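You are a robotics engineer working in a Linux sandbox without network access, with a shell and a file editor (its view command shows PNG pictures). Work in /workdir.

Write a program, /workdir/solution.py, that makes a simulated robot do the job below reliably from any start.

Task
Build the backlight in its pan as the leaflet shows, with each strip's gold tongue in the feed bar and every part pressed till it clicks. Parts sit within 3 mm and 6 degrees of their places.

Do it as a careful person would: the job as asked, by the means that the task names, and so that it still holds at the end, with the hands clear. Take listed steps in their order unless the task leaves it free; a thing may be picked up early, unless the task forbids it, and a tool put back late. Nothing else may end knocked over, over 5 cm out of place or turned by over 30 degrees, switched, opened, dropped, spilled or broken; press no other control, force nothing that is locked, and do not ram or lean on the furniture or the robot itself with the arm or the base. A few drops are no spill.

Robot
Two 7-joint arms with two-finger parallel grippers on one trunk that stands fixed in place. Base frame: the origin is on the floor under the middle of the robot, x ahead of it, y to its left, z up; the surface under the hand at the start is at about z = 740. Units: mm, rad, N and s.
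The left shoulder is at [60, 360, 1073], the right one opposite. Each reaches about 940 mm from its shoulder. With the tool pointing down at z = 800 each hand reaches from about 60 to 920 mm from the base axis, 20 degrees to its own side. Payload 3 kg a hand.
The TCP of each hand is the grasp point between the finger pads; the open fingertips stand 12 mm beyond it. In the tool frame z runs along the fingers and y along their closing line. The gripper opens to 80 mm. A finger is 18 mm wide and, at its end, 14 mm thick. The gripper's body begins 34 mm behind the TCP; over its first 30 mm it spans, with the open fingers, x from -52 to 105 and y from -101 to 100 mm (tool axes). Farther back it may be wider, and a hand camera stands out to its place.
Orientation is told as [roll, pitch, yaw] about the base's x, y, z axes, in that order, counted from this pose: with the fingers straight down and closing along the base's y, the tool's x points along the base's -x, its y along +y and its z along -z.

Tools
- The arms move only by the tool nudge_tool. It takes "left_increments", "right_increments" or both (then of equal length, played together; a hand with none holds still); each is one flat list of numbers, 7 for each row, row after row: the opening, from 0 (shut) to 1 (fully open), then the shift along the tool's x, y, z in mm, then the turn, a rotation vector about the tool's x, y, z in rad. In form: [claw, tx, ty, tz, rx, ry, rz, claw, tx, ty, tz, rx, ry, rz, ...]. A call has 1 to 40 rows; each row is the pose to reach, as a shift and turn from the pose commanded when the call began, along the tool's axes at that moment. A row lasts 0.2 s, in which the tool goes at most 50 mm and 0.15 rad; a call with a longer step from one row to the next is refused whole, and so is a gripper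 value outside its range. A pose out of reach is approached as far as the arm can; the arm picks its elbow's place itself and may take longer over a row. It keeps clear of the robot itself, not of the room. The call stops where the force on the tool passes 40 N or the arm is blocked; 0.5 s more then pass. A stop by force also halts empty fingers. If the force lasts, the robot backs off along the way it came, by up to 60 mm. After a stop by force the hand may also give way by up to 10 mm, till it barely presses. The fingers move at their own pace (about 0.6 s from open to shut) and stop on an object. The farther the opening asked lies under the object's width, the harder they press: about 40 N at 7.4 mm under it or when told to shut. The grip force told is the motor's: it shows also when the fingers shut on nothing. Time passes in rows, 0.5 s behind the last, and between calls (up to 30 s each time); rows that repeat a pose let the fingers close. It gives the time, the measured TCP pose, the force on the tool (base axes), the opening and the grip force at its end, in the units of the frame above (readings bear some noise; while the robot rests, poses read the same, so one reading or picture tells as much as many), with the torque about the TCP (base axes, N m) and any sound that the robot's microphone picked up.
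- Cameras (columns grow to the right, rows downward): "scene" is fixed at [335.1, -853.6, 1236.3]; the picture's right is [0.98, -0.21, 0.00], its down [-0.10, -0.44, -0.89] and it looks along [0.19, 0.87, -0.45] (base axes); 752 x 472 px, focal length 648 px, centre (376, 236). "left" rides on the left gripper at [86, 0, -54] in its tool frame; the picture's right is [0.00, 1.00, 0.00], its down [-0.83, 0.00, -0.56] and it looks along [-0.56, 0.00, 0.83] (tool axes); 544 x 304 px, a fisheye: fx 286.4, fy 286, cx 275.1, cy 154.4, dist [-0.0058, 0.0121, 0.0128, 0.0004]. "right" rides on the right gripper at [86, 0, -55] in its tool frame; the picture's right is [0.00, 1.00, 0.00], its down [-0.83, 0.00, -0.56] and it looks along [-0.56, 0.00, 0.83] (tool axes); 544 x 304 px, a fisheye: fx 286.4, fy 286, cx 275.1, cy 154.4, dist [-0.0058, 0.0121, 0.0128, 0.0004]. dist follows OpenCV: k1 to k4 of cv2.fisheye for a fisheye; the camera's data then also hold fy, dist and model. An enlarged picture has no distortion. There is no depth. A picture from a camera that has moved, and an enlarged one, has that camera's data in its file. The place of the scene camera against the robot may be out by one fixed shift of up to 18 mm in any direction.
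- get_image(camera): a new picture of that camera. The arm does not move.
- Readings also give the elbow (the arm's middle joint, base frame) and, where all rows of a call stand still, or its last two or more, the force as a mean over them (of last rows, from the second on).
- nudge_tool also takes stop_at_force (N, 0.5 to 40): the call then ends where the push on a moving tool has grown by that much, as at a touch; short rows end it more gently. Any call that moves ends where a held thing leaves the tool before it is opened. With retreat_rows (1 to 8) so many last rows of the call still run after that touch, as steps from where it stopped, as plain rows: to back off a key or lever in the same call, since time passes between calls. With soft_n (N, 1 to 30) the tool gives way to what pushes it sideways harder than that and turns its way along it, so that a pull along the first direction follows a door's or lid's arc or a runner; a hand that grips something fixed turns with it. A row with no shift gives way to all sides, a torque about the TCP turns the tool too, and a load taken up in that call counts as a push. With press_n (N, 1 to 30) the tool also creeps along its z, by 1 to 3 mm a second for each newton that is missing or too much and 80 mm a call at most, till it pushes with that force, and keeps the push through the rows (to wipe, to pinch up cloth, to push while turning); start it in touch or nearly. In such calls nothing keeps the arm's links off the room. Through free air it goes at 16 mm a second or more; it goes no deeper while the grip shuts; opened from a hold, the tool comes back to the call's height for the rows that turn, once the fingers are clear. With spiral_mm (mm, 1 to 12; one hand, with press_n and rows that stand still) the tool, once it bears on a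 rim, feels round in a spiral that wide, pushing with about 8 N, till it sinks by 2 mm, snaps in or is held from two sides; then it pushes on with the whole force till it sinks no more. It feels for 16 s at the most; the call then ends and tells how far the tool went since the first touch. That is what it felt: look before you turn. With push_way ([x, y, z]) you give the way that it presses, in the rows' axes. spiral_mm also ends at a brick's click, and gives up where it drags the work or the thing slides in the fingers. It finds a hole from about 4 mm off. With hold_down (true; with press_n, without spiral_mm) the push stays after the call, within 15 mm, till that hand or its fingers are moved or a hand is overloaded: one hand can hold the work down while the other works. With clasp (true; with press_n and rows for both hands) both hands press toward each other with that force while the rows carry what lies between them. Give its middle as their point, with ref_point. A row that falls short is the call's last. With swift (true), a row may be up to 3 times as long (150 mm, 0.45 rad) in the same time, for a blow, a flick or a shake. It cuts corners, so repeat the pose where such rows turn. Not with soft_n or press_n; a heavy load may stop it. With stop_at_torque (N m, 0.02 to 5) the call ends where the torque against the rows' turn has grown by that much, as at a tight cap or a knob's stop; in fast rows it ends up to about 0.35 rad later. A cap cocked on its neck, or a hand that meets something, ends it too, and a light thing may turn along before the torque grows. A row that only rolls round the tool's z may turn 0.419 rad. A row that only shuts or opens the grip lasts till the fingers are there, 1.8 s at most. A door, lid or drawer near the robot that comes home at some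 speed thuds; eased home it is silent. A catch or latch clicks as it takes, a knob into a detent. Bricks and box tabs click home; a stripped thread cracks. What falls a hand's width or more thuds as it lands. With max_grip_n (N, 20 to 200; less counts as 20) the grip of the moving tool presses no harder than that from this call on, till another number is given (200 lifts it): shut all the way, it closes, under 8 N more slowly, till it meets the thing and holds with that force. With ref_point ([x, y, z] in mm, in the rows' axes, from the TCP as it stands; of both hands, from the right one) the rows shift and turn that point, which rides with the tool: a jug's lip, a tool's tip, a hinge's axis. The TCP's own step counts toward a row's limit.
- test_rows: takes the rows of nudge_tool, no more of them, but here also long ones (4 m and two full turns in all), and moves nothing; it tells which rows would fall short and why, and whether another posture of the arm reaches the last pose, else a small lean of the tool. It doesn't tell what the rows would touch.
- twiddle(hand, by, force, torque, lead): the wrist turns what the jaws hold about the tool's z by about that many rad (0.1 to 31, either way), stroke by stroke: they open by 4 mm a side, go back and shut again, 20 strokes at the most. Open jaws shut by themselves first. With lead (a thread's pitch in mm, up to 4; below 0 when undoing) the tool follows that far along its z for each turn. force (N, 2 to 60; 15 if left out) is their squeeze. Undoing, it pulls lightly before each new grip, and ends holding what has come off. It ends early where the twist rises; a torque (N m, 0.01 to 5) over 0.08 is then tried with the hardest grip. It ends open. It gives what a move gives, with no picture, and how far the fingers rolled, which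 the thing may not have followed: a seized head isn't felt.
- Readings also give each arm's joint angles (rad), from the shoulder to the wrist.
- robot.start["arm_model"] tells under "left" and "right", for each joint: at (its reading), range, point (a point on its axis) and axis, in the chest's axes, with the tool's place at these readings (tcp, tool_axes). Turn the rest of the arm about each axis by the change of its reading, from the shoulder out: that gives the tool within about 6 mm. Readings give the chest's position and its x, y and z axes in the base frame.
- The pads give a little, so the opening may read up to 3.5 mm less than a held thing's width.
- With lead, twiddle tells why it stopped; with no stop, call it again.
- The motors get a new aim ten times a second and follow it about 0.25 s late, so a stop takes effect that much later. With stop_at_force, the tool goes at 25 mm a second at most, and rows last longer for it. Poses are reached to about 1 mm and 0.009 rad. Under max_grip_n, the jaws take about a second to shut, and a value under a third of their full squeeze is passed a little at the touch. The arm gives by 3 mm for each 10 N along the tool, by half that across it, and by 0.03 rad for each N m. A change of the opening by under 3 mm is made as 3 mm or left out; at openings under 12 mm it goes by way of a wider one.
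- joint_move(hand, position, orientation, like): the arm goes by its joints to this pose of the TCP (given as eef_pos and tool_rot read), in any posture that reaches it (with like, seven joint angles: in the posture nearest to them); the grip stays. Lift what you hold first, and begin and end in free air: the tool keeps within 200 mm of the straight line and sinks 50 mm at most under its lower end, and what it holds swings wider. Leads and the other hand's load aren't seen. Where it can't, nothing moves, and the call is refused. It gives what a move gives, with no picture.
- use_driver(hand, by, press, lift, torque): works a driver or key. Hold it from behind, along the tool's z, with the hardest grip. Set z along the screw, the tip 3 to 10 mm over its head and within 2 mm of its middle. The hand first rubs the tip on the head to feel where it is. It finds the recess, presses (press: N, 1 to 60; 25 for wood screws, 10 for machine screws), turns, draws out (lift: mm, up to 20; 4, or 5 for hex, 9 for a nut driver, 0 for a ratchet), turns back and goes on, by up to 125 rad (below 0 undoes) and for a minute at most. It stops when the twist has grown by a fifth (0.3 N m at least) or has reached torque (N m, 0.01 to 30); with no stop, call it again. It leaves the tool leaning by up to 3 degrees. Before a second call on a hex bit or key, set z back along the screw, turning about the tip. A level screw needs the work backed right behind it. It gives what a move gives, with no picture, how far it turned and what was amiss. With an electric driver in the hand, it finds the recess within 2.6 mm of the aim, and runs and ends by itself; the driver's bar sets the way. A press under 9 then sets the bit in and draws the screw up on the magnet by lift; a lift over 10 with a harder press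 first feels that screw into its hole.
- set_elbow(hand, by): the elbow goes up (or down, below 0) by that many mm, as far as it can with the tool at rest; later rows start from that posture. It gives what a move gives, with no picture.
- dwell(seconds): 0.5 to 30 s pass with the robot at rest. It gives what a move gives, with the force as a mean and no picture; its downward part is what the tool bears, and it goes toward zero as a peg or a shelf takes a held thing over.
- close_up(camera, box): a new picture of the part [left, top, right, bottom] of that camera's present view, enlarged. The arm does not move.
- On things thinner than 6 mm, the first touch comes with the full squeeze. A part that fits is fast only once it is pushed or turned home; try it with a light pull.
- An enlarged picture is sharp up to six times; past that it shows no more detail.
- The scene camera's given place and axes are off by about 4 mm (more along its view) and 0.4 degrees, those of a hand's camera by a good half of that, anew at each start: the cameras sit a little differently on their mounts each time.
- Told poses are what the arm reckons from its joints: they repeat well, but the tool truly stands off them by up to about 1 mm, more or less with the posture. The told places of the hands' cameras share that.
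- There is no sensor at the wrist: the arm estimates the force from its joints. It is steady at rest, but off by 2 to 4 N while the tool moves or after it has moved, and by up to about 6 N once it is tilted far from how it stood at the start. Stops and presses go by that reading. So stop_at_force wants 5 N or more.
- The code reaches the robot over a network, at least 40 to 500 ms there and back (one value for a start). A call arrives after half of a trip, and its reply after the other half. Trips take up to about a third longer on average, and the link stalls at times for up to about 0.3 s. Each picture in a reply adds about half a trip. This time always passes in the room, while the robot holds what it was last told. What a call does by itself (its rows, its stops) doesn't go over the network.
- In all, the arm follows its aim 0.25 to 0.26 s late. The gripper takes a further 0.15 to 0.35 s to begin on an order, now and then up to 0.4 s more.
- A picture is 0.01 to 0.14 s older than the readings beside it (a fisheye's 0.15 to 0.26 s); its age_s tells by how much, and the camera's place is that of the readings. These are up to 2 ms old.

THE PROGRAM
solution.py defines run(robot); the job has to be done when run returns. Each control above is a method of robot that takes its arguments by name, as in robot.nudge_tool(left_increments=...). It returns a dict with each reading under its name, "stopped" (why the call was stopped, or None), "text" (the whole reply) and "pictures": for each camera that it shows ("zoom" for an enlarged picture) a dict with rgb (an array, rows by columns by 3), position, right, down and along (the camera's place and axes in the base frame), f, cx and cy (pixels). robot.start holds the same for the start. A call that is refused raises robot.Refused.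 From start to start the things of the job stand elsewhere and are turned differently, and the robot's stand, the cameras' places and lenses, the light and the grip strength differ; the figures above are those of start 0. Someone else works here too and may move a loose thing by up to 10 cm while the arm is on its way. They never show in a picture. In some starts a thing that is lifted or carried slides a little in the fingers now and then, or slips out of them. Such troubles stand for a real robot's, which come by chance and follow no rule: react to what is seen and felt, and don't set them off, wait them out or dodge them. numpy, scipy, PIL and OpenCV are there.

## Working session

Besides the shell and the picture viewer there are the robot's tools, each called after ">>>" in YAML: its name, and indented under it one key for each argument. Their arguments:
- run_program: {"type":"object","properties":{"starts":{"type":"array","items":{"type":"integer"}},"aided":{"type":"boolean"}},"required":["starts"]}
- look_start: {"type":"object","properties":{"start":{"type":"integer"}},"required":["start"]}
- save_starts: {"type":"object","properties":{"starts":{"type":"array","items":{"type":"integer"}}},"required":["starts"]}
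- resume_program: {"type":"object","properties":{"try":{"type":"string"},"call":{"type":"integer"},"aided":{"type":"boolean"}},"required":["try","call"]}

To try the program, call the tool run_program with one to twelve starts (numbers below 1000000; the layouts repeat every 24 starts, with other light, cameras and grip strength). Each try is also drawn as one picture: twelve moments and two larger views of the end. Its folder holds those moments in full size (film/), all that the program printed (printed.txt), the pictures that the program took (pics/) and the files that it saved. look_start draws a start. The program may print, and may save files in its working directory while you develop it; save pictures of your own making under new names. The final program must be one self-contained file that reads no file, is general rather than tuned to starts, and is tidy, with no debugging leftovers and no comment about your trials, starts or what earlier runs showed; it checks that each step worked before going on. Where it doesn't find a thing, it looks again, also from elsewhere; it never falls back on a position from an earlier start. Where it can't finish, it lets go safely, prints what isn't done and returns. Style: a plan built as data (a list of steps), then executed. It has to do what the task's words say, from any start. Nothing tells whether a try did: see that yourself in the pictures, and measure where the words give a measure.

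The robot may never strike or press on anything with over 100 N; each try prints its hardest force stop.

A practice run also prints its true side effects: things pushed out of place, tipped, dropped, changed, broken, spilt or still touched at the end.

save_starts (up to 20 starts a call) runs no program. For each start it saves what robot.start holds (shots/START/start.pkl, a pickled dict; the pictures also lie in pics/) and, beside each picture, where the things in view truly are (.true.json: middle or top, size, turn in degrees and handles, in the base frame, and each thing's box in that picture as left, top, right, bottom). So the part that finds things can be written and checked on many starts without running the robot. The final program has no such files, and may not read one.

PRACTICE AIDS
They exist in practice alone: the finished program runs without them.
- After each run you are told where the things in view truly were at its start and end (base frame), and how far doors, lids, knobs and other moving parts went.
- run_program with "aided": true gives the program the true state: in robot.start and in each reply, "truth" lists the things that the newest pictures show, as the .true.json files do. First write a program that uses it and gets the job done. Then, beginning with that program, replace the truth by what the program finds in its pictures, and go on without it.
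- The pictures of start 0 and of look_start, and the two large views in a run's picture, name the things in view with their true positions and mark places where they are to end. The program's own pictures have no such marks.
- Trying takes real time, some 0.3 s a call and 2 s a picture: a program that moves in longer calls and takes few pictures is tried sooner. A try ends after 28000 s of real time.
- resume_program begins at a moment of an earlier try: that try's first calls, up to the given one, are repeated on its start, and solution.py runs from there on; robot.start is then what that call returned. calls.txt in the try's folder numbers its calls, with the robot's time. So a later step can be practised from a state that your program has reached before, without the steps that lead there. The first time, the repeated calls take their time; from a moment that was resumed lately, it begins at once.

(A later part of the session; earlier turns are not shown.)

>>> run_program:
  starts: [289,293,294,295,296,298]

```text
start 289: the program ran to its end; ended at 776 s after 367 calls; force stops 0; side effects: none; picture: runs/041_start289/film.png
truly, at the start (base frame, mm): green feed bar middle [419.0, -10.0, 769.0], turned 0.0 degrees; short light strip middle [589.0, 54.0, 768.0], turned 0.0 degrees; short light strip middle [589.0, 100.0, 768.0], turned -180.0 degrees; short light strip middle [589.0, 146.0, 768.0], turned 0.0 degrees; short light strip middle [589.0, -334.0, 768.0], turned -180.0 degrees; white support pin middle [440.0, -133.0, 763.0], turned 5.0 degrees; white support pin middle [447.0, -371.0, 763.0], turned -178.0 degrees; white support pin middle [454.0, -232.0, 763.0], turned -103.0 degrees; white support pin middle [385.0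, -51.0, 763.0], turned 92.0 degrees; white support pin middle [453.0, -191.0, 763.0], turned -60.0 degrees; black end rail middle [587.0, -382.0, 758.0], turned -90.0 degrees; black end rail middle [587.0, -428.0, 758.0], turned -90.0 degrees; green polish jar middle [422.0, 212.0, 769.0], turned -90.0 degrees; blue screen spray middle [422.0, -490.0, 795.0], turned -90.0 degrees; red screen brush middle [418.0, 272.0, 785.0], turned -90.0 degrees; purple screen cloth middle [563.0, -550.0, 759.0], its own corners [[495.0, -459.0, 759.0], [568.0, -541.0, 741.0], [616.0, -595.0, 741.0], [592.0, -447.0, 740.0]], 24% lying open
truly, at the end (base frame, mm): green feed bar middle [585.0, -13.0, 765.0], turned -90.0 degrees; short light strip middle [513.0, -141.0, 768.0], turned -90.0 degrees; short light strip middle [657.0, -141.0, 768.0], turned -90.0 degrees; short light strip middle [561.0, -141.0, 768.0], turned -90.0 degrees; short light strip middle [609.0, -141.0, 768.0], turned -90.0 degrees; white support pin middle [633.0, -64.0, 768.0], turned 6.0 degrees; white support pin middle [537.0, -224.0, 768.0], turned -134.0 degrees; white support pin middle [633.0, -224.0, 768.0], turned -101.0 degrees; white support pin middle [537.0, -64.0, 768.0], turned 94.0 degrees; white support pin middle [585.0, -144.0, 768.0], turned -60.0 degrees; black end rail middle [585.0, 12.0, 776.0], turned -90.0 degrees; black end rail middle [585.0, -291.0, 776.0], turned -90.0 degrees; blue screen spray middle [422.0, -490.0, 795.0], turned -90.0 degrees; yellow swab tube middle [418.0, -548.0, 780.0], turned -90.0 degrees; grey replacement remote middle [487.0, 505.0, 749.0], turned 2.0 degrees; red screen brush middle [418.0, 272.0, 785.0], turned -90.0 degrees
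Every part has clicked home.
seated 12 real 603 cpu 44

start 293: the program ran to its end; ended at 744 s after 410 calls; force stops 0; side effects: none; picture: runs/041_start293/film.png
truly, at the start (base frame, mm): green feed bar middle [469.0, 40.0, 769.0], turned 0.0 degrees; short light strip middle [639.0, 104.0, 768.0], turned 0.0 degrees; short light strip middle [639.0, 150.0, 768.0], turned -180.0 degrees; short light strip middle [639.0, 196.0, 768.0], turned 0.0 degrees; short light strip middle [639.0, -284.0, 768.0], turned -180.0 degrees; white support pin middle [540.0, -333.0, 763.0], turned 87.0 degrees; white support pin middle [568.0, -337.0, 763.0], turned 1.0 degrees; white support pin middle [508.0, -95.0, 763.0], turned -58.0 degrees; white support pin middle [491.0, -126.0, 763.0], turned -18.0 degrees; white support pin middle [437.0, -199.0, 763.0], turned -142.0 degrees; black end rail middle [684.0, -333.0, 758.0], turned 81.0 degrees; black end rail middle [637.0, -378.0, 758.0], turned -90.0 degrees; green polish jar middle [472.0, 262.0, 769.0], turned -90.0 degrees; red screen brush middle [468.0, 322.0, 785.0], turned -90.0 degrees; blue screen spray middle [472.0, -440.0, 795.0], turned -90.0 degrees; backlight pan middle [635.0, -90.0, 765.0], turned -90.0 degrees
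truly, at the end (base frame, mm): green feed bar middle [635.0, 37.0, 765.0], turned -90.0 degrees; short light strip middle [563.0, -91.0, 768.0], turned -90.0 degrees; short light strip middle [611.0, -91.0, 768.0], turned -90.0 degrees; short light strip middle [659.0, -91.0, 768.0], turned -90.0 degrees; short light strip middle [707.0, -91.0, 768.0], turned -90.0 degrees; white support pin middle [587.0, -14.0, 768.0], turned 87.0 degrees; white support pin middle [587.0, -174.0, 768.0], turned 2.0 degrees; white support pin middle [683.0, -174.0, 768.0], turned -62.0 degrees; white support pin middle [683.0, -14.0, 768.0], turned -32.0 degrees; white support pin middle [635.0, -94.0, 768.0], turned -140.0 degrees; black end rail middle [635.0, 62.0, 776.0], turned 90.0 degrees; black end rail middle [635.0, -241.0, 776.0], turned -90.0 degrees; blue screen spray middle [472.0, -440.0, 795.0], turned -90.0 degrees; yellow swab tube middle [468.0, -498.0, 780.0], turned -90.0 degrees; red screen brush middle [468.0, 322.0, 785.0], turned -90.0 degrees; grey replacement remote middle [537.0, 555.0, 749.0], turned 2.0 degrees
Every part has clicked home.
seated 12 real 614 cpu 42

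start 294: the program ran to its end; ended at 1050 s after 480 calls; force stops 0; side effects: none; picture: runs/041_start294/film.png
truly, at the start (base frame, mm): green feed bar middle [419.0, 90.0, 769.0], turned 0.0 degrees; short light strip middle [589.0, 154.0, 768.0], turned 0.0 degrees; short light strip middle [589.0, 200.0, 768.0], turned -180.0 degrees; short light strip middle [589.0, 246.0, 768.0], turned 0.0 degrees; short light strip middle [589.0, -234.0, 768.0], turned -180.0 degrees; white support pin middle [466.0, -97.0, 763.0], turned 85.0 degrees; white support pin middle [387.0, 132.0, 763.0], turned -124.0 degrees; white support pin middle [386.0, -286.0, 763.0], turned 124.0 degrees; white support pin middle [406.0, -243.0, 763.0], turned 156.0 degrees; white support pin middle [391.0, 2.0, 763.0], turned -180.0 degrees; black end rail middle [587.0, -282.0, 758.0], turned -90.0 degrees; black end rail middle [500.0, -323.0, 758.0], turned -89.0 degrees; backlight pan middle [585.0, -40.0, 765.0], turned -90.0 degrees; backlight leaflet middle [832.0, -40.0, 885.0], turned -90.0 degrees; green job board middle [657.0, -40.0, 752.0], turned -90.0 degrees; orange dust blower middle [732.0, -405.0, 792.0], turned -90.0 degrees
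truly, at the end (base frame, mm): green feed bar middle [585.0, 87.0, 765.0], turned -90.0 degrees; short light strip middle [513.0, -41.0, 768.0], turned -90.0 degrees; short light strip middle [609.0, -41.0, 768.0], turned -90.0 degrees; short light strip middle [657.0, -41.0, 768.0], turned -90.0 degrees; short light strip middle [561.0, -41.0, 768.0], turned -90.0 degrees; white support pin middle [633.0, 36.0, 768.0], turned 84.0 degrees; white support pin middle [537.0, 36.0, 768.0], turned -124.0 degrees; white support pin middle [585.0, -44.0, 768.0], turned 139.0 degrees; white support pin middle [537.0, -124.0, 768.0], turned 102.0 degrees; white support pin middle [633.0, -124.0, 768.0], turned -176.0 degrees; black end rail middle [585.0, 112.0, 776.0], turned -90.0 degrees; black end rail middle [585.0, -191.0, 776.0], turned -90.0 degrees; yellow swab tube middle [418.0, -448.0, 780.0], turned -90.0 degrees; blue screen spray middle [422.0, -390.0, 795.0], turned -90.0 degrees; red screen brush middle [418.0, 372.0, 785.0], turned -90.0 degrees; green polish jar middle [422.0, 312.0, 769.0], turned -90.0 degrees
support pin at (-48, -85) of the pan: the right arm was stopped in row 13 (right hand): the held thing left the tool; the commanded pose is now the measured one
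Every part has clicked home.
seated 12 real 787 cpu 55

start 295: the program ran to its end; ended at 776 s after 418 calls; force stops 0; side effects: none; picture: runs/041_start295/film.png
truly, at the start (base frame, mm): green feed bar middle [469.0, 140.0, 769.0], turned 0.0 degrees; short light strip middle [639.0, 204.0, 768.0], turned 0.0 degrees; short light strip middle [639.0, 250.0, 768.0], turned 180.0 degrees; short light strip middle [639.0, 296.0, 768.0], turned 0.0 degrees; short light strip middle [639.0, -184.0, 768.0], turned 180.0 degrees; white support pin middle [449.0, -66.0, 763.0], turned 67.0 degrees; white support pin middle [475.0, 26.0, 763.0], turned 157.0 degrees; white support pin middle [497.0, -73.0, 763.0], turned 103.0 degrees; white support pin middle [514.0, 50.0, 763.0], turned -106.0 degrees; white support pin middle [505.0, -103.0, 763.0], turned -24.0 degrees; black end rail middle [637.0, -232.0, 758.0], turned -90.0 degrees; black end rail middle [637.0, -278.0, 758.0], turned -90.0 degrees; green polish jar middle [472.0, 362.0, 769.0], turned -90.0 degrees; red screen brush middle [468.0, 422.0, 785.0], turned -90.0 degrees; blue screen spray middle [472.0, -340.0, 795.0], turned -90.0 degrees; screen care caddy middle [652.0, 435.0, 755.0], turned -90.0 degrees
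truly, at the end (base frame, mm): green feed bar middle [635.0, 137.0, 765.0], turned 90.0 degrees; short light strip middle [563.0, 9.0, 768.0], turned -90.0 degrees; short light strip middle [659.0, 9.0, 768.0], turned -90.0 degrees; short light strip middle [707.0, 9.0, 768.0], turned -90.0 degrees; short light strip middle [611.0, 9.0, 768.0], turned -90.0 degrees; white support pin middle [587.0, -74.0, 768.0], turned 66.0 degrees; white support pin middle [683.0, -74.0, 768.0], turned 157.0 degrees; white support pin middle [635.0, 6.0, 768.0], turned 132.0 degrees; white support pin middle [683.0, 86.0, 768.0], turned -107.0 degrees; white support pin middle [587.0, 86.0, 768.0], turned -25.0 degrees; black end rail middle [635.0, 162.0, 776.0], turned -90.0 degrees; black end rail middle [635.0, -141.0, 776.0], turned -90.0 degrees; red screen brush middle [468.0, 422.0, 785.0], turned -90.0 degrees; yellow swab tube middle [468.0, -398.0, 780.0], turned -90.0 degrees; blue screen spray middle [472.0, -340.0, 795.0], turned -90.0 degrees; green polish jar middle [472.0, 362.0, 769.0], turned -90.0 degrees
light strip at (-24, -2) of the pan: the light strip does not lie in its seat
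Every part has clicked home.
seated 12 real 615 cpu 44

start 296: the program ran to its end; ended at 671 s after 376 calls; force stops 0; side effects: none; picture: runs/041_start296/film.png
truly, at the start (base frame, mm): green feed bar middle [319.0, 90.0, 769.0], turned 0.0 degrees; short light strip middle [489.0, 154.0, 768.0], turned 0.0 degrees; short light strip middle [489.0, 200.0, 768.0], turned -180.0 degrees; short light strip middle [489.0, 246.0, 768.0], turned 0.0 degrees; short light strip middle [489.0, -234.0, 768.0], turned -180.0 degrees; white support pin middle [341.0, -54.0, 763.0], turned -9.0 degrees; white support pin middle [326.0, -196.0, 763.0], turned 31.0 degrees; white support pin middle [363.0, -129.0, 763.0], turned -18.0 degrees; white support pin middle [285.0, -178.0, 763.0], turned 58.0 degrees; white support pin middle [362.0, -158.0, 763.0], turned -87.0 degrees; black end rail middle [487.0, -282.0, 758.0], turned -90.0 degrees; black end rail middle [487.0, -328.0, 758.0], turned -90.0 degrees; orange dust blower middle [632.0, -405.0, 792.0], turned -90.0 degrees; backlight leaflet middle [732.0, -40.0, 885.0], turned -90.0 degrees; screen care caddy middle [502.0, 385.0, 755.0], turned -90.0 degrees; caddy leaflet middle [747.0, 490.0, 873.0], turned -90.0 degrees
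truly, at the end (base frame, mm): green feed bar middle [485.0, 87.0, 765.0], turned -90.0 degrees; short light strip middle [509.0, -41.0, 768.0], turned -90.0 degrees; short light strip middle [461.0, -41.0, 768.0], turned -90.0 degrees; short light strip middle [557.0, -41.0, 768.0], turned -90.0 degrees; short light strip middle [413.0, -41.0, 768.0], turned -90.0 degrees; white support pin middle [533.0, 36.0, 768.0], turned -12.0 degrees; white support pin middle [533.0, -124.0, 768.0], turned -45.0 degrees; white support pin middle [437.0, 36.0, 768.0], turned -18.0 degrees; white support pin middle [437.0, -124.0, 768.0], turned 58.0 degrees; white support pin middle [485.0, -44.0, 768.0], turned -117.0 degrees; black end rail middle [485.0, 112.0, 776.0], turned -90.0 degrees; black end rail middle [485.0, -191.0, 776.0], turned -90.0 degrees; yellow swab tube middle [318.0, -448.0, 780.0], turned -90.0 degrees; blue screen spray middle [322.0, -390.0, 795.0], turned -90.0 degrees; red screen brush middle [318.0, 372.0, 785.0], turned -90.0 degrees; purple screen cloth middle [463.0, -450.0, 759.0], its own corners [[395.0, -359.0, 759.0], [468.0, -441.0, 741.0], [516.0, -495.0, 741.0], [492.0, -347.0, 740.0]], 24% lying open
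Every part has clicked home.
seated 12 real 542 cpu 41

start 298: the program ran to its end; ended at 897 s after 484 calls; force stops 0; side effects: none; picture: runs/041_start298/film.png
truly, at the start (base frame, mm): green feed bar middle [369.0, 40.0, 769.0], turned 0.0 degrees; short light strip middle [539.0, 104.0, 768.0], turned 0.0 degrees; short light strip middle [539.0, 150.0, 768.0], turned 180.0 degrees; short light strip middle [539.0, 196.0, 768.0], turned 0.0 degrees; short light strip middle [539.0, -284.0, 768.0], turned 180.0 degrees; white support pin middle [404.0, -93.0, 763.0], turned -139.0 degrees; white support pin middle [397.0, -192.0, 763.0], turned -164.0 degrees; white support pin middle [343.0, -230.0, 763.0], turned 123.0 degrees; white support pin middle [340.0, -94.0, 763.0], turned 116.0 degrees; white support pin middle [390.0, -119.0, 758.0], turned 113.0 degrees; black end rail middle [537.0, -332.0, 758.0], turned -90.0 degrees; black end rail middle [537.0, -378.0, 758.0], turned -90.0 degrees; screen care caddy middle [552.0, 335.0, 755.0], turned -90.0 degrees; green polish jar middle [372.0, 262.0, 769.0], turned -90.0 degrees; red screen brush middle [368.0, 322.0, 785.0], turned -90.0 degrees; backlight pan middle [535.0, -90.0, 765.0], turned -90.0 degrees
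truly, at the end (base frame, mm): green feed bar middle [535.0, 36.0, 765.0], turned -90.0 degrees; short light strip middle [463.0, -92.0, 768.0], turned -90.0 degrees; short light strip middle [607.0, -92.0, 768.0], turned -90.0 degrees; short light strip middle [559.0, -92.0, 768.0], turned -90.0 degrees; short light strip middle [511.0, -92.0, 768.0], turned -90.0 degrees; white support pin middle [487.0, -15.0, 768.0], turned -153.0 degrees; white support pin middle [583.0, -175.0, 768.0], turned -163.0 degrees; white support pin middle [535.0, -95.0, 768.0], turned 121.0 degrees; white support pin middle [583.0, -15.0, 768.0], turned 117.0 degrees; white support pin middle [487.0, -175.0, 768.0], turned 4.0 degrees; black end rail middle [535.0, 61.0, 776.0], turned -90.0 degrees; black end rail middle [535.0, -242.0, 776.0], turned -90.0 degrees; blue screen spray middle [372.0, -440.0, 795.0], turned -90.0 degrees; yellow swab tube middle [368.0, -498.0, 780.0], turned -90.0 degrees; red screen brush middle [368.0, 322.0, 785.0], turned -90.0 degrees; grey replacement remote middle [437.0, 555.0, 749.0], turned 2.0 degrees
end rail at (0, -152) of the pan: the end rail does not lie in its seat
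Every part has clicked home.
seated 12 real 730 cpu 67
```

```bash
cd /workdir && ls && cat final.sh build.sh && wc -l src/* && diff -r src src_040 && echo same
```

```text
__pycache__
base.py
build.sh
cal.pkl
cal0.py
cr.py
ctx.sh
dev.py
dims.py
e1.py
e2.py
e3.py
e4.py
ed.py
ff.py
final.sh
final_031.py
final_040.py
lg.sh
mkres.py
o1.txt
o2.txt
p_survey.py
pics
q.py
rails.sh
runs
sh.py
shots
shp.py
solution.py
src
src_014
src_016
src_017
src_018
src_022
src_030
src_034
src_039
src_040
st2.py
st3.py
st4.py
st5.py
st6.py
start0
stats.py
sweep.py
t1.py
t10.py
t11.py
t12.py
t13.py
t14.py
t15.py
t16.py
t17.py
t18.py
t19.py
t2.py
t20.py
t21.py
t22.py
t23.py
t24.py
t25.py
t26.py
t27.py
t28.py
t29.py
t3.py
t4.py
t5.py
t6.py
t7.py
t8.py
t9.py
tt.py
vis.py
x_drop.py
x_drop2.py
x_drop3.py
x_flip.py
x_pins.py
x_probe.py
x_res.py
zs.py
#!/bin/bash
cd /workdir
cat src/[a-y]_*.py | grep -vE '^\s*(LOG|DEBUG)\(' > solution.py
python - <<'P'
import ast,re
s=open('solution.py').read()
s=re.sub(r'\n+(# -{20,})',r'\n\n\n\1',s); s=re.sub(r'\n+def run\(',r'\n\n\ndef run(',s).rstrip()+'\n'
open('solution.py','w').write(s)
t=ast.parse(s)
for i,l in enumerate(s.split('\n'),1):
    if len(l)>120: print('long',i,len(l),l.strip()[:60])
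names={n.name for n in ast.walk(t) if isinstance(n,(ast.FunctionDef,ast.ClassDef))}|{n.id for n in ast.walk(t) if isinstance(n,ast.Name) and isinstance(n.ctx,ast.Store)}|{n.attr for n in ast.walk(t) if isinstance(n,ast.Attribute) and isinstance(n.ctx,ast.Store)}
used={n.id for n in ast.walk(t) if isinstance(n,ast.Name) and isinstance(n.ctx,ast.Load)}|{n.attr for n in ast.walk(t) if isinstance(n,ast.Attribute) and isinstance(n.ctx,ast.Load)}
print('unused',names-used-{'_','run','__init__','__str__'})
for f in ast.walk(t):
    if isinstance(f,ast.FunctionDef):
        st={n.id for n in ast.walk(f) if isinstance(n,ast.Name) and isinstance(n.ctx,ast.Store)}|{a.arg for a in f.args.args}
        ld={n.id for n in ast.walk(f) if isinstance(n,ast.Name) and isinstance(n.ctx,ast.Load)}
        if st-ld-{'_','self'}: print(f.name,st-ld-{'_','self'})
print(len(s.split('\n')),'lines')
P
#!/bin/bash
# ./build.sh [extra.py]  -> development build
cd /workdir; cat src/[a-y]_*.py src/z_dev.py $1 > solution.py; python3 -m py_compile solution.py
   93 src/a_geom.py
  253 src/b_models.py
  155 src/c_view.py
  260 src/d_find.py
  162 src/e_arm.py
  190 src/f_bench.py
  510 src/g_job.py
    5 src/h_run.py
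   39 src/z_dev.py
 1667 total
same
```

```bash
cd /workdir && cat src/g_job.py
```

```text
# ---------------------------------------------------------------- the steps

@dataclass(eq=False)
class Step:
    """One part and its seat in the pan's frame, with the marks that the seat shows when empty and when filled."""
    kind: Kind
    seat: np.ndarray
    empty: list = ()
    filled: list = ()
    aside: tuple = (0, 0, 0)  # how far from the seat the held part has a plain background to be measured against

    def __str__(self):
        return f"{self.kind.name} at ({self.seat[0, 3]:.0f}, {self.seat[1, 3]:.0f}) of the pan"


def strip_step(x):
    seat = frame((x, -2, 11.5), PI / 2)
    leds = replace(LED_DISCS, solids=[apply(seat, disc) for disc in LED_DISCS.solids])
    return Step(STRIP, seat, rib_shape(x), [leds])


PLAN = [Step(BAR, frame((0, 126, 7.9))),
        *(strip_step(x) for x in RIBS),
        *(Step(PIN, frame(socket - (0, 0, 7.2)), socket_shape([socket])) for socket in SOCKETS),
        *(Step(RAIL, frame((0, 151.5 * side, 18)), aside=(0, 44 * side, 0)) for side in (1, -1))]

MEETING = frame((500, 0, 1020))  # where one hand passes a part to the other

# Shifts that are tried in turn when a part does not drop into its seat.
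MISSES = ((0, 0), (0.6, 0), (-0.6, 0), (0, 0), (1.2, 0), (-1.2, 0), (0.3, 1.2), (-0.3, -1.2), (2.4, 0), (-2.4, 0))


@dataclass(eq=False)
class Carry:
    """A part on its way: the hand's pose in the part's frame, and the pose that the part is to get."""
    arm: Arm
    part: Part
    grip: np.ndarray
    goal: np.ndarray

    @property
    def pick(self):
        return self.part.pose @ self.grip

    @property
    def put(self):
        return self.goal @ self.grip

    @property
    def is_held(self):
        return self.part.kind.width - 4 < self.arm.width < span(self.part.kind, self.grip) + 2

    @property
    def load(self):
        """The box round the part in the hand's frame."""
        bulk = apply(inv(self.grip), self.part.kind.bulk)
        return np.c_[bulk.min(0), bulk.max(0)]


def by_knob(kind, grip):
    return bool(kind.knobs) and abs(grip[0, 1]) > 0.7


def span(kind, grip):
    """How wide a part is between the fingers."""
    return kind.width + 1 if by_knob(kind, grip) else np.ptp(apply(inv(grip), kind.bulk)[:, 1])


def grips_of(part):
    """The poses, in the part's frame, in which a hand can take it, with a cost for the less firm ones."""
    if part.fallen:
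        return fallen_pin_grips(part)
    pad, side = frame((0, 0, -8)), frame((0, 0, 0.8), roll=-part.cant) @ frame((0, 0, -0.8))
    across = [(side @ raised(grip @ pad @ frame(pitch=lean) @ inv(pad), 4 * abs(lean)),
               norm(grip[:2, 3]) / 20 + (grip - part.kind.grips[0])[2, 3] / 1.5)
              for grip in part.kind.grips for lean in (0, -0.3)]
    return across + [(grip, 5 + abs(grip[:2, 3]) @ (0.05, 0.5)) for grip in part.kind.knobs if not part.overturned]


def fallen_pin_grips(part):
    """Grips with the fingertips just above the ground: leaning ones along the pin, upright ones from all sides."""
    middle = part.pose @ PIN_MIDDLE
    heading = np.arctan2(middle[1, 2], middle[0, 2])
    room = middle[2, 3] - part.bulk[:, 2].min() - 1
    ways = [(yaw, lean, 4.5 * np.sin(2 * lean)) for yaw in (0, PI) for lean in (-0.4, -0.25, 0.4, 0.75, 0.85)]
    ways += [*itertools.product(ROUND, [0], (0, 4.5, -4.5)), *itertools.product((0, PI), [0], (8.5, -8.5))]
    found = []
    for yaw, lean, x in ways:
        z = (room - (9 - abs(x)) * abs(np.sin(lean))) / np.cos(lean) - FINGERTIP
        found.append((inv(part.pose) @ frame(middle[:3, 3], heading + yaw, lean) @ frame((-x, 0, -z)),
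                      4 * abs(np.sin(yaw)) + 4 * abs(np.sin(2 * yaw)) + (x / 5.5) ** 4))
    return found


def seats_for(kind, seat, grip):
    """The poses in which a part fits a seat, if it is held firmly and so that the camera sees enough of the pan."""
    if kind is PIN:
        return [seat @ frame(yaw=-angles(grip)[0])]
    loose = abs(grip[0, 3]) > 84 or by_knob(kind, grip)
    blind = kind is RAIL and grip[2, 2] < 0.99 and abs(grip[0, 3]) < 30
    return [] if loose or blind else [seat @ frame(yaw=turn) for turn in kind.turns]


def lies_in(part, seat):
    """Whether a loose part lies so in a seat that it only needs pressing."""
    offsets = [apply(seat @ frame(yaw=turn), part.kind.bulk) - part.bulk for turn in part.kind.turns]
    return any((abs(offset).max(0) < (1.3, 1.3, part.kind.let_go_between[0])).all() for offset in offsets)


def holder_seats(holders, grip):
    """Poses of a pin with its stem in a holder; the tilted ones spare the hand some lean and right themselves."""
    yaw, lean, roll = angles(grip)
    tilts = [tilt for tilt in (0.1, 0.25, 0.4) if -0.7 < lean - np.sign(lean) * tilt < 0.8 and abs(roll) < 0.05]
    return [holder @ frame((0, 0, 2.2 - STEM + 5.4 * tilt), turn, -np.sign(lean) * tilt)
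            @ frame((0, 0, -2.2), -yaw) for holder in holders for turn in ROUND[::2] for tilt in tilts]


def lying_poses(spots, grip):
    """Poses of a pin laid on spots with the hand square to them, since the fingers square the pin up."""
    rests = [frame((0, 0, height), pitch=tilt) @ inv(PIN_MIDDLE) for tilt, height in PIN_RESTS]
    skews = [wrap(4 * angles(rest @ grip)[0]) / 4 for rest in rests]
    return [spot @ frame(yaw=-skew) @ rest for spot in spots for rest, skew in zip(rests, skews)]


class Job(Bench):
    def __init__(self, robot, plan):
        super().__init__(robot, plan)
        self.carry = None
        self.tried = []

    def choose(self, parts, goals_for, limit=np.inf):
        """The easiest way to take one of the parts and bring it to one of the poses `goals_for(grip)`."""
        def effort(pose):
            failures = sum(norm((pose - other)[:3, 3]) < 10 and norm(turn_of(inv(pose) @ other)) < 0.2
                           for other in self.tried)
            return 6 * failures + abs(angles(pose)) @ (0.2, 3, 8) + np.array([arm.strain(pose) for arm in self.arms])

        self.unwind()
        options = []
        for part in parts:
            obstacles = self.obstacles(but=part)
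            for grip, cost in grips_of(part):
                pick, width = part.pose @ grip, span(part.kind, grip)
                cost += effort(pick) + self.crowding(pick, width + PLAY, obstacles, 0 if part.fallen else PLAY)
                for goal in goals_for(grip) if min(cost) < limit else ():
                    put = raised(goal @ grip, max(part.kind.let_go_between[0], 1.5))
                    costs = cost + effort(put) + self.crowding(put, width, obstacles)
                    tilt = np.arccos(min(goal[2, 2], 1))
                    costs += 8 * tilt + 4 * tilt ** 2 + norm((pick - put)[:3, 3]) / 500
                    options += [(total + 0.3 * (arm is not self.active), Carry(arm, part, grip, goal))
                                for total, arm in zip(costs, self.arms) if total < limit]
        options.sort(key=lambda option: option[0])
        for _ in range(30):
            if not options:
                break
            cost, carry = options.pop(0)
            self.use(carry.arm)
            LOG("  option", cost, carry.arm.side, carry.grip[[0, 2], 3], *[np.r_[(inv(self.pan) @ p)[:3, 3], angles(p)[:2]] for p in (carry.pick, carry.put)])
            there = [raised(carry.pick, 50), carry.pick]
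            if carry.arm.reaches(there + [raised(carry.put, 50), carry.put]):
                return carry
            if not carry.arm.reaches(there):
                options = [(cost, other) for cost, other in options
                           if other.arm is not carry.arm or other.grip is not carry.grip]
        return None

    def inspect_pin(self, pin):
        """Looks at a pin from near and strikes it off if there is none; after the last, less likely places follow."""
        place = (pin.pose @ PIN_MIDDLE)[:3, 3]
        poses = [eye(place + (-12, 0, 135), lean=0.3), eye(place + (-105, 0, 115))]
        arm, stem_up = self.handiest(poses[0]), pin.pose[2, 2] < -0.5
        pin.pose, pin.inspected = read_pin(self.pan, place, [self.near_view(arm, pose, place) for pose in poses]), True
        others = [part for part in self.parts(PIN) if part.inspected and part is not pin]
        if pin.pose is None or not apart([pin], others + [part for part in self.seated if part.kind is PIN]):
            self.loose.remove(pin)
            if self.maybe_pins and not self.parts(PIN):
                self.loose.append(self.maybe_pins.pop(0))
        elif stem_up and not pin.fallen:  # on its tip, a pin has much the same outline as on its stem
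            pin.pose = pin.pose @ PIN_MIDDLE @ frame(pitch=PI) @ inv(PIN_MIDDLE)

    def check_place(self, carry):
        """Sees from just above whether a part is still there and where exactly, unless something hides it."""
        part, kind = carry.part, carry.part.kind
        middle = (part.pose @ PIN_MIDDLE)[:3, 3] if kind is PIN else None
        if kind is PIN:
            sight = facing(middle, apply(carry.arm.pose, CAMERA_AT))
            if clearance(sight, [((-15, 4), (-5, 5), (10, 100))], self.obstacles(but=part)) < 0:
                return
        spread = (1.5, 1.5, 0.6, 0, 0, 0) if kind is PIN else (3, 3, 1, 0.003, 0.005, 0.015)
        pose, share = fit_lying(kind.back if part.overturned else kind, part.pose, [carry.arm.look(middle)], spread,
                                (5, 3, 2, 1, 0.6), frame(part.pose[:3, 3]))
        LOG("  pre", six(inv(part.pose) @ pose), share)
        if share < 0.5:
            self.loose.remove(part)
            raise Trouble(f"the {kind.name} is no longer where it was seen")
        part.pose = pose

    def pick_up(self, carry):
        """Feels down round a part with the fingers a little wider than it, grips it and lifts it."""
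        arm, part, kind = carry.arm, carry.part, carry.part.kind
        opening = span(kind, carry.grip) + PLAY
        self.hover(arm, carry.pick, 28, opening)
        self.tried.append(carry.pick)
        self.check_place(carry)
        self.maybe_pins = []
        height = arm.lower(carry.pick)
        LOG("  at", six(inv(carry.pick) @ arm.pose))
        if height > 2.5:
            raise Trouble(f"the fingers met something on their way down to the {kind.name}")
        if arm.touches:
            arm.move(raised(arm.aim, 0.7))
        carry.grip = inv(part.pose) @ arm.pose @ frame((0, (inv(arm.pose) @ carry.pick)[1, 3], 0))
        arm.set_fingers(0, gently=part.fallen)
        LOG("  joints", arm.side, arm.joints)
        LOG("  gripped", arm.width, six(inv(carry.pick) @ arm.pose))
        if not (arm.width > 5 if part.cant else carry.is_held):
            arm.set_fingers(opening)
            raise Trouble(f"the fingers did not get hold of the {kind.name}")
        self.carry = carry
        if part.cant and not (part.overturned or by_knob(kind, carry.grip)):  # the fingers square it up
            part.pose, carry.grip = part.pose @ frame(roll=-part.cant), frame(roll=part.cant) @ carry.grip
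        arm.move(raised(arm.aim, 25), stride=5, stop_at_force=15)

    def measure_hold(self):
        """Sees how the part sits in the fingers, slid or not; gives the view with the part masked out."""
        carry, arm, kind = self.carry, self.carry.arm, self.carry.part.kind
        if not carry.is_held:
            raise Trouble(f"the {kind.name} has slipped")
        pads, pose = arm.pose @ frame((0, 0, -8)), arm.pose @ inv(carry.grip)
        view = arm.look(pose[:3, 3] if kind is PIN else None, 28)
        if kind is PIN:
            shape = [replace(patch, cue=unlike) for patch in kind.shape]
            fits = (fit(shape, pose @ frame((0, 0, z)), [view], (0, 0, 1.5, 0, 0, 0), (3, 2, 1)) for z in (0, -3, -6))
        else:
            slides = [frame((x, 0, z), pitch=pitch) for x in (0, 5, -5) for pitch in (0, 0.08, -0.08, 0.2, -0.2)
                      for z in (0, -3, -6)]
            fits = (fit(kind.shape, pads @ slide @ inv(pads) @ pose, [view], (2, 0.3, 2, 0.005, 0.04, 0.015),
                        about=pads) for slide in slides)
        found, share = best_fit(fits, 0.8 if kind is STRIP else 0.65)
        LOG("  hold", six(inv(arm.pose) @ found @ carry.grip), share)
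        if share < (0.25 if kind is PIN else 0.35):
            raise Trouble(f"the {kind.name} is not rightly in the fingers")
        carry.grip = inv(found) @ arm.pose
        view.hide(found, kind.solids)
        return view

    def bring(self, aside=(0, 0, 0)):
        self.use(self.carry.arm)
        self.tried.append(self.carry.put)
        self.hover(self.carry.arm, shifted(self.carry.put, aside), 15, load=[self.carry.load])

    def set_down(self, measure_seat, aside=(0, 0, 0)):
        """Brings the part over its seat, lines it up by sight and lowers it till it is in."""
        carry, arm, kind = self.carry, self.carry.arm, self.carry.part.kind
        lowest, highest = kind.let_go_between
        self.bring(aside)
        over, least = arm.aim, np.inf
        LOG("  joints", arm.side, arm.joints)
        for miss in MISSES:
            seat = measure_seat(self.measure_hold())
            height = arm.lower(seat @ carry.grip @ frame((*miss, 0)), lowest, force=7 if kind is RAIL else 10)
            LOG("  down", height, six(inv(seat @ carry.grip) @ arm.pose), arm.heard_click)
            if height < highest:
                carry.goal = seat
                return
            arm.move(raised(arm.aim, (over - arm.aim)[2, 3]), over, stride=8, rest=2)
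            least = min(least, height)
        if kind is RAIL and least > 7:  # the wall never entered a slot
            self.roll_rail(PI)
            raise Trouble("the end rail lay upside down")
        raise Trouble(f"the {kind.name} does not go into its seat")

    def lay_down(self):
        """Brings the part to its goal, lowers it till it bears, and lets go."""
        self.bring()
        self.carry.arm.lower(self.carry.put, -0.5)
        self.let_go()

    def let_go(self):
        arm, part = self.carry.arm, self.carry.part
        part.pose, self.carry = self.carry.goal, None
        arm.set_fingers(max(part.kind.width, arm.width + 1) + 3)
        arm.move(raised(arm.aim, 24), stride=8)

    def put_back(self):
        """Returns what a hand still holds to where it came from or, if that has failed, lowers it where it is."""
        carry = self.carry
        if carry is not None and carry.arm.width > 1:
            failed_before, carry.goal = carry.goal is carry.part.pose, carry.part.pose
            if failed_before:
                carry.arm.feel_down((carry.arm.pose - self.pan)[2, 3], 7, stride=9)
            if failed_before or norm((carry.arm.pose - carry.pick)[:3, 3]) < 5:
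                self.let_go()
            else:
                self.lay_down()
        self.carry = None

    def listen(self):
        """Forgets the clicks heard so far."""
        for arm in self.arms:
            arm.heard_click = False

    def press_home(self, part, yaw):
        """Presses on a part with the shut fingertips, harder each time, till its click has been heard."""
        over = frame(apply(part.pose, part.kind.press_at) + (0, 0, 8 + FINGERTIP), yaw)
        arm = self.handiest(over)
        self.travel(arm, raised(over, 12), opening=0)
        for force in (24, 30, 35):
            arm.settle(over, 0.7)
            start = arm.aim
            arm.feel_down(8 + 0.7 * force, force, 0.85)
            height = arm.pose[2, 3] - over[2, 3] + 8
            LOG("  press", force, height, six(inv(over) @ arm.pose)[:2], sum(a.heard_click for a in self.arms), _last[0][arm.side + '_ft_force'])
            arm.move(start, stride=10)
            if abs(height) > 3.5:
                raise Trouble(f"the {part.kind.name} does not lie in its seat")
            if any(each.heard_click for each in self.arms):
                return
        raise Trouble(f"the {part.kind.name} did not click home")

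    def open_spots(self, pin):
        """Poses on the mat, one for each heading, in which a lying pin has room for an upright and a leaning hand."""
        def awkwardness(spot):
            hands = [spot @ frame((2, 0, 16), pitch=lean) for lean in (0, 0.8)]
            gap = norm(obstacles - spot[:3, 3], axis=1).min()
            return (max(self.crowding(hand, 40, obstacles) for hand in hands) + max(30 - gap, 0) / 3
                    + min(max(map(arm.strain, hands)) for arm in self.arms) + norm((spot - pin.pose)[:3, 3]) / 150)

        obstacles = self.obstacles(but=pin)
        best = [min((self.pan @ frame((x, y, 0), heading) for x in (-160, -145, -130) for y in range(-280, 281, 15)),
                    key=awkwardness) for heading in ROUND[::3]]
        LOG("  spots", *[np.r_[(inv(self.pan) @ s)[:2, 3], awkwardness(s)] for s in best])
        return sorted(best, key=awkwardness)[:3]

    def stand_up(self, pins, limit):
        """Brings a fallen pin upright into a holder or, if that costs more than `limit`, lays it out in the open."""
        def seat_seen(view):
            holder = min(empty, key=lambda pose: norm((pose - carry.goal)[:3, 3]))
            seen, share = fit(HOLDER_SHAPE, holder, [view], (1, 1.5, 1, 0, 0, 0))
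            LOG("  holder", six(inv(holder) @ seen)[:3], share, np.arccos(carry.goal[2, 2]))
            if share < 0.3:
                raise Trouble("no holder is to be seen under the pin")
            return seen @ inv(holder) @ carry.goal

        empty = [pose for pose in (self.pan @ frame(top) for top in HOLDERS)
                 if all(norm((part.bulk - pose[:3, 3])[:, :2], axis=1).min() > 12 for part in self.loose)]
        carry = self.choose(pins, functools.partial(holder_seats, empty), limit)
        if carry is not None:
            self.pick_up(carry)
            self.set_down(seat_seen)
            self.let_go()
        else:
            carries = (self.choose([pin], functools.partial(lying_poses, self.open_spots(pin))) for pin in pins)
            carry = next(filter(None, carries), None)
            if carry is None:
                raise Trouble("no hand gets at the fallen pin")
            self.pick_up(carry)
            self.lay_down()
        carry.part.inspected = False

    def standing_pins(self):
        """The pins that stand, each seen from near. A fallen one is stood up if it lies in the pan or is the last."""
        for limit in (20, 25, TOUCH, TOUCH, TOUCH, TOUCH):
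            while unseen := [pin for pin in self.parts(PIN) if not pin.inspected]:
                self.inspect_pin(min(unseen, key=lambda pin: norm((pin.pose - self.active.pose)[:3, 3])))
            due = list(filter(self.over_pan, self.parts(PIN))) or self.parts(PIN)
            standing = [pin for pin in due if not pin.fallen]
            if standing or not due:
                return standing
            self.stand_up(due, limit)
        raise Trouble("the fallen pin does not stay upright")

    def hand_over(self, turn):
        """Holds out a part whose top is turned away from the hand by `turn`; the other hand takes it from its top."""
        given, kind = self.carry, self.carry.part.kind
        giver, taker = sorted(self.arms, key=lambda arm: arm is not given.arm)
        heading = frame(yaw=PI * (given.grip[0, 0] < 0))
        on_edge = MEETING @ frame(roll=giver.sign * turn / 2) @ heading
        held_at = (heading @ given.grip)[0, 3]
        grip = heading @ frame((held_at - np.copysign(48 if turn == PI else 85, held_at), 0, kind.grips[0][2, 3]))
        self.travel(giver, on_edge @ given.grip, load=[given.load])
        taker.move(on_edge @ raised(grip, 150), on_edge @ raised(grip, 50), rest=2, opening=kind.width + 20)
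        taker.move(giver.pose @ inv(given.grip) @ grip, stride=5, rest=2, stop_at_force=15)
        taker.set_fingers(0)
        LOG("  taken", taker.width, giver.width, six(inv(giver.pose @ inv(given.grip) @ grip) @ taker.pose), giver.joints, taker.joints, _last[0]['left_ft_force'])
        if not kind.width - 4 < taker.width < kind.width + 2:
            taker.set_fingers(kind.width + 20)
            raise Trouble(f"the {kind.name} was not handed over")
        self.carry = replace(given, arm=taker, grip=grip)
        giver.set_fingers(kind.width + 10)
        giver.move(giver.aim @ frame((0, 0, 120)))

    def lay_out(self):
        """Lays the held part where it is easily taken: a bar or strip across the pan, a rail on the strips' rests."""
        carry = self.carry
        spot = self.pan @ frame({BAR: (0, 38, 11.3), STRIP: (0, 38, 26),
                                 RAIL: (7, 196 * carry.arm.sign, 12)}[carry.part.kind])
        turn = angles(spot @ carry.grip)[0] - carry.arm.easy_yaw(spot)
        carry.goal = spot @ frame(yaw=PI * (np.cos(turn) < 0))
        carry.part.pose = carry.goal.copy()
        self.lay_down()

    def roll_rail(self, turn):
        """Gives the held rail a quarter or half turn about its length and lays it out."""
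        carry, axis = self.carry, frame(RAIL_BODY.mean(0))
        roll = -carry.arm.sign * np.sign(carry.grip[0, 0]) * turn
        carry.grip = axis @ frame(roll=roll) @ inv(axis) @ carry.grip
        carry.part.pose = carry.part.pose @ axis @ frame(roll=-roll) @ inv(axis)
        self.hand_over(turn)
        self.lay_out()

    def shove_out(self, rail):
        """Pushes a rail along its length till its end stands out, if no finger fits between it and the pan."""
        x, y, _ = apply(inv(self.pan) @ rail.pose, RAIL_BODY).T
        if 150 < abs(y).min() < 171 and abs(y).max() < 195 and x.min() < -70:
            start = self.pan @ frame((x.min() - 15, 183 * np.sign(y[0]), 6 + FINGERTIP))
            arm = self.handiest(start)
            self.hover(arm, start, 20, opening=0)
            if arm.lower(start) > 2.5:
                raise Trouble("the fingers met something on their way down before the end rail")
            arm.move(arm.aim @ frame((-59 - x.min(), 0, 0)), stride=5, stop_at_force=10)
            arm.move(raised(arm.aim @ frame((-3, 0, 0)), 30), stride=10)
            raise Trouble("the end rail lay too close to the pan")

    def lay_flat(self, parts):
        """Lays out one of the long parts that are canted, overturned or hemmed in."""
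        def held_out(grip):
            return [MEETING @ inv(grip)]

        if parts[0].kind is RAIL and not self.choose(parts, held_out, TOUCH):
            self.shove_out(parts[0])
        carry = self.choose(parts, held_out)
        if carry is None:
            raise Trouble(f"no hand gets at the {parts[0].kind.name}")
        self.pick_up(carry)
        if carry.part.overturned:
            self.hand_over(PI)
        self.lay_out()
        return carry.part

    def next_parts(self, kind):
        """The parts to choose from: what lies in the pan or on top of others has to go first."""
        if kind is PIN:
            return self.standing_pins()
        ranks = {part: part.bulk[:, 2].mean() + 12 * self.over_pan(part) for part in self.parts(kind)}
        return [part for part, rank in ranks.items() if rank > max(ranks.values()) - 4]

    def prepare(self, step):
        """How a part gets to the seat of a step; where none lies ready for that, one is first made ready."""
        parts, seats = self.next_parts(step.kind), functools.partial(seats_for, step.kind, self.pan @ step.seat)
        if not parts:
            raise Trouble(f"no {step.kind.name} is to be seen")
        if step.kind is PIN:
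            carry = self.choose(parts, seats)
        else:
            carry = (self.choose([part for part in parts if not part.cant], seats, TOUCH)
                     or self.choose([self.lay_flat(parts)], seats))
        if carry is None:
            raise Trouble(f"no hand gets the {step.kind.name} to its seat")
        return carry

    def set_in(self, step):
        """Fetches a part and leaves it lying in its seat."""
        def seat_seen(view):
            pan = self.refit_pan([view], (1.5, 1.5, 0.4, 0, 0, 0.004), (2.5, 1.5, 1, 0.6), frame(view.hand_pose[:3, 3]))
            return (self.pan if pan is None else pan) @ seat

        carry = self.prepare(step)
        self.pick_up(carry)
        if step.kind is RAIL and carry.arm.width < RAIL.width - 1.4:
            self.roll_rail(PI / 2)
            raise Trouble("the end rail lay on its side")
        seat = inv(self.pan) @ carry.goal
        self.listen()
        self.set_down(seat_seen, step.aside)
        self.let_go()
        return carry.part, angles(carry.put)[0]

    def install(self, step):
        self.listen()
        lying = [part for part in self.parts(step.kind) if lies_in(part, self.pan @ step.seat)]
        part, yaw = (lying[0], 0) if lying else self.set_in(step)
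        self.press_home(part, yaw)
        self.loose.remove(part)
        self.done.append(step)
        self.tried = []

    def achieve(self, step):
        """Tries a step till it is done; after a mishap the hand is emptied and the bench looked over anew."""
        for attempt in range(ATTEMPTS):
            try:
                self.put_back()
                self.get_bearings()
                if attempt or not self.loose:
                    self.survey(max(attempt - 1, 0))
                self.install(step)
                return True
            except self.mishaps as mishap:
                print(f"{step}: {mishap}")
        return False

    def retire(self):
        """Lets go and takes the hands clear."""
        for action in (self.put_back, self.put_back, *[functools.partial(self.use, None)] * 2):
            try:
                action()
            except self.mishaps as mishap:
                print(mishap)
```

```bash
cd /workdir && ./final.sh && cmp solution.py final_040.py; cat st6.py; python st6.py 041 039 038 | tail -80; cat lg.sh
```

```text
unused set()
1609 lines
import glob,re,sys,numpy as np
num=lambda s:[float(x) for x in re.findall(r'-?\d+\.?\d*(?:e-?\d+)?',s)]
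first=[];out=[]
for f in sorted(sum([glob.glob(f'runs/{r}_*/log.txt') for r in sys.argv[1:]],[])):
    rail=False; S=[]
    for l in open(f):
        w=l.split()
        if len(w)<3: continue
        if l.rstrip().endswith('of the pan') and 'PRINT' not in l: rail='rail' in l; S.append([])
        if not rail: continue
        n=num(l.split(']',1)[1])
        if w[2]=='down': S[-1].append([n[0],n[1],n[5],None])
        if w[2]=='hold' and S[-1]: S[-1][-1][3]=n[4]
    for s in S:
        if len(s)==1: first.append(s[0][1])
        elif s: out.append(' '.join(('%.1f(%.0f,%.0f,%.0f)'%(x,h,p,r) if r is not None else '%.1f'%x+'!'*(h>2.5)) for h,x,p,r in s))
print(len(first),np.round(np.percentile(first,[0,10,50,90,100]),1)); print(' | '.join(out))
34 [-0.7 -0.5  0.   0.5  0.7]
1.5(3,-7,-33) 1.3 | 1.5(7,5,5) 1.4 | 0.1(8,4,1) 0.9 | -0.6(10,-1,-4) 0.4(10,-0,-1) -1.3(10,-1,-1) -0.6(10,-3,0) 0.4(10,-1,-6) -2.0(10,-5,-1) -0.3(10,-6,7) -0.9(10,5,-3) 1.7(10,-2,2) -2.8! | 1.8(6,-2,-28) 2.5(8,-0,-1) 1.4(7,-5,-18) 1.8(7,-7,0) 3.7(8,-6,-4) 0.8(9,-7,-2) 2.8(8,-5,-3) 2.6(9,-1,-0) 3.8(8,-1,-10) -0.5! | 0.4(10,-3,7) 0.6(10,-3,-6) -0.3(10,4,-1) 0.1(9,-3,4) 1.3(10,3,1) -0.8(10,-1,9) 0.1(10,1,1) -0.5(10,0,-5) 2.2(10,1,6) -1.5! | 0.1(9,-3,0) 0.6(10,-1,-3) -0.7(10,-2,-1) -0.6(9,-3,1) 0.6(9,-0,-2) -1.8(10,-0,0) -0.4(10,0,-1) -1.3(9,-3,0) 1.4(10,2,2) -2.6! | 0.4(6,2,0) 1.7 | -0.2(8,5,2) 0.3(8,2,4) -0.9(9,4,5) 0.3(8,4,-2) 1.3(9,-0,8) -0.2(8,3,1) 1.1(9,-0,2) 0.2(8,1,-3) 3.3(9,-2,3) -2.5! | 0.3(6,-4,2) 1.0(6,1,-7) -0.3 | -0.0(8,2,0) 0.4(9,2,1) 0.2(9,2,0) 0.3(9,3,-0) 1.1(9,2,-1) -0.3(9,3,-1) 0.8(9,-3,5) -0.2(9,2,-0) 3.1(8,-1,2) -1.9! | 0.4(6,1,2) -0.1 | 0.2(9,4,-3) 0.6(9,-1,-1) -1.4(9,2,-2) -0.3(9,1,-2) 1.1(9,2,-3) -1.8(9,-1,-0) -0.6(10,0,-4) -1.0(10,-0,-1) 1.7(10,1,-1) -2.6! | -0.1(6,2,3) 0.8(3,-13,-15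) 0.4 | 0.6(5,-6,-31) 0.3(4,-1,-33) -0.5(4,-5,-29) 0.3(4,-13,-22) 1.3(4,-11,-20) -1.5 | -0.5(10,2,-2) -0.5(10,4,-4) -1.2(10,3,-3) -1.1(10,2,-2) 1.4(10,-0,1) -1.6(10,3,-2) -0.5(10,1,-1) -1.3(10,2,8) 1.6(10,0,1) -2.4! | 0.4(5,1,2) 1.0(6,-10,-6) -0.8(6,2,15) -0.2 | 0.1(4,-12,-19) 1.6(4,-4,-20) -0.4 | 1.0(4,-6,-19) 0.1 | 0.3(3,-12,-22) 1.3(3,-8,-28) -0.1 | 0.6(4,-9,-28) 0.5(6,-11,-6) -0.3(7,-8,-0) 0.7(7,-3,-2) 1.0(7,-5,-2) -0.8(7,-12,4) 1.0(8,-12,15) -1.0(4,-21,-15) 3.0(5,-12,-13) -2.2 | 0.3(4,-8,-14) -0.1 | -0.2(7,2,1) -0.2(7,-5,-25) 0.0 | -0.3(4,7,4) 0.7
#!/bin/bash
# lg.sh run_start from to
sed -n "$2,$3p" runs/${1/_/_start}/log.txt | grep -v "EVENT nudge_tool None stopped" | cut -c1-${4:-150} | sed 's/  */ /g; s/\[ /[/g; s/ \]/]/g; s/ of the pan//; s/-0\. /0 /g; s/-0\.\]/0]/g'
```

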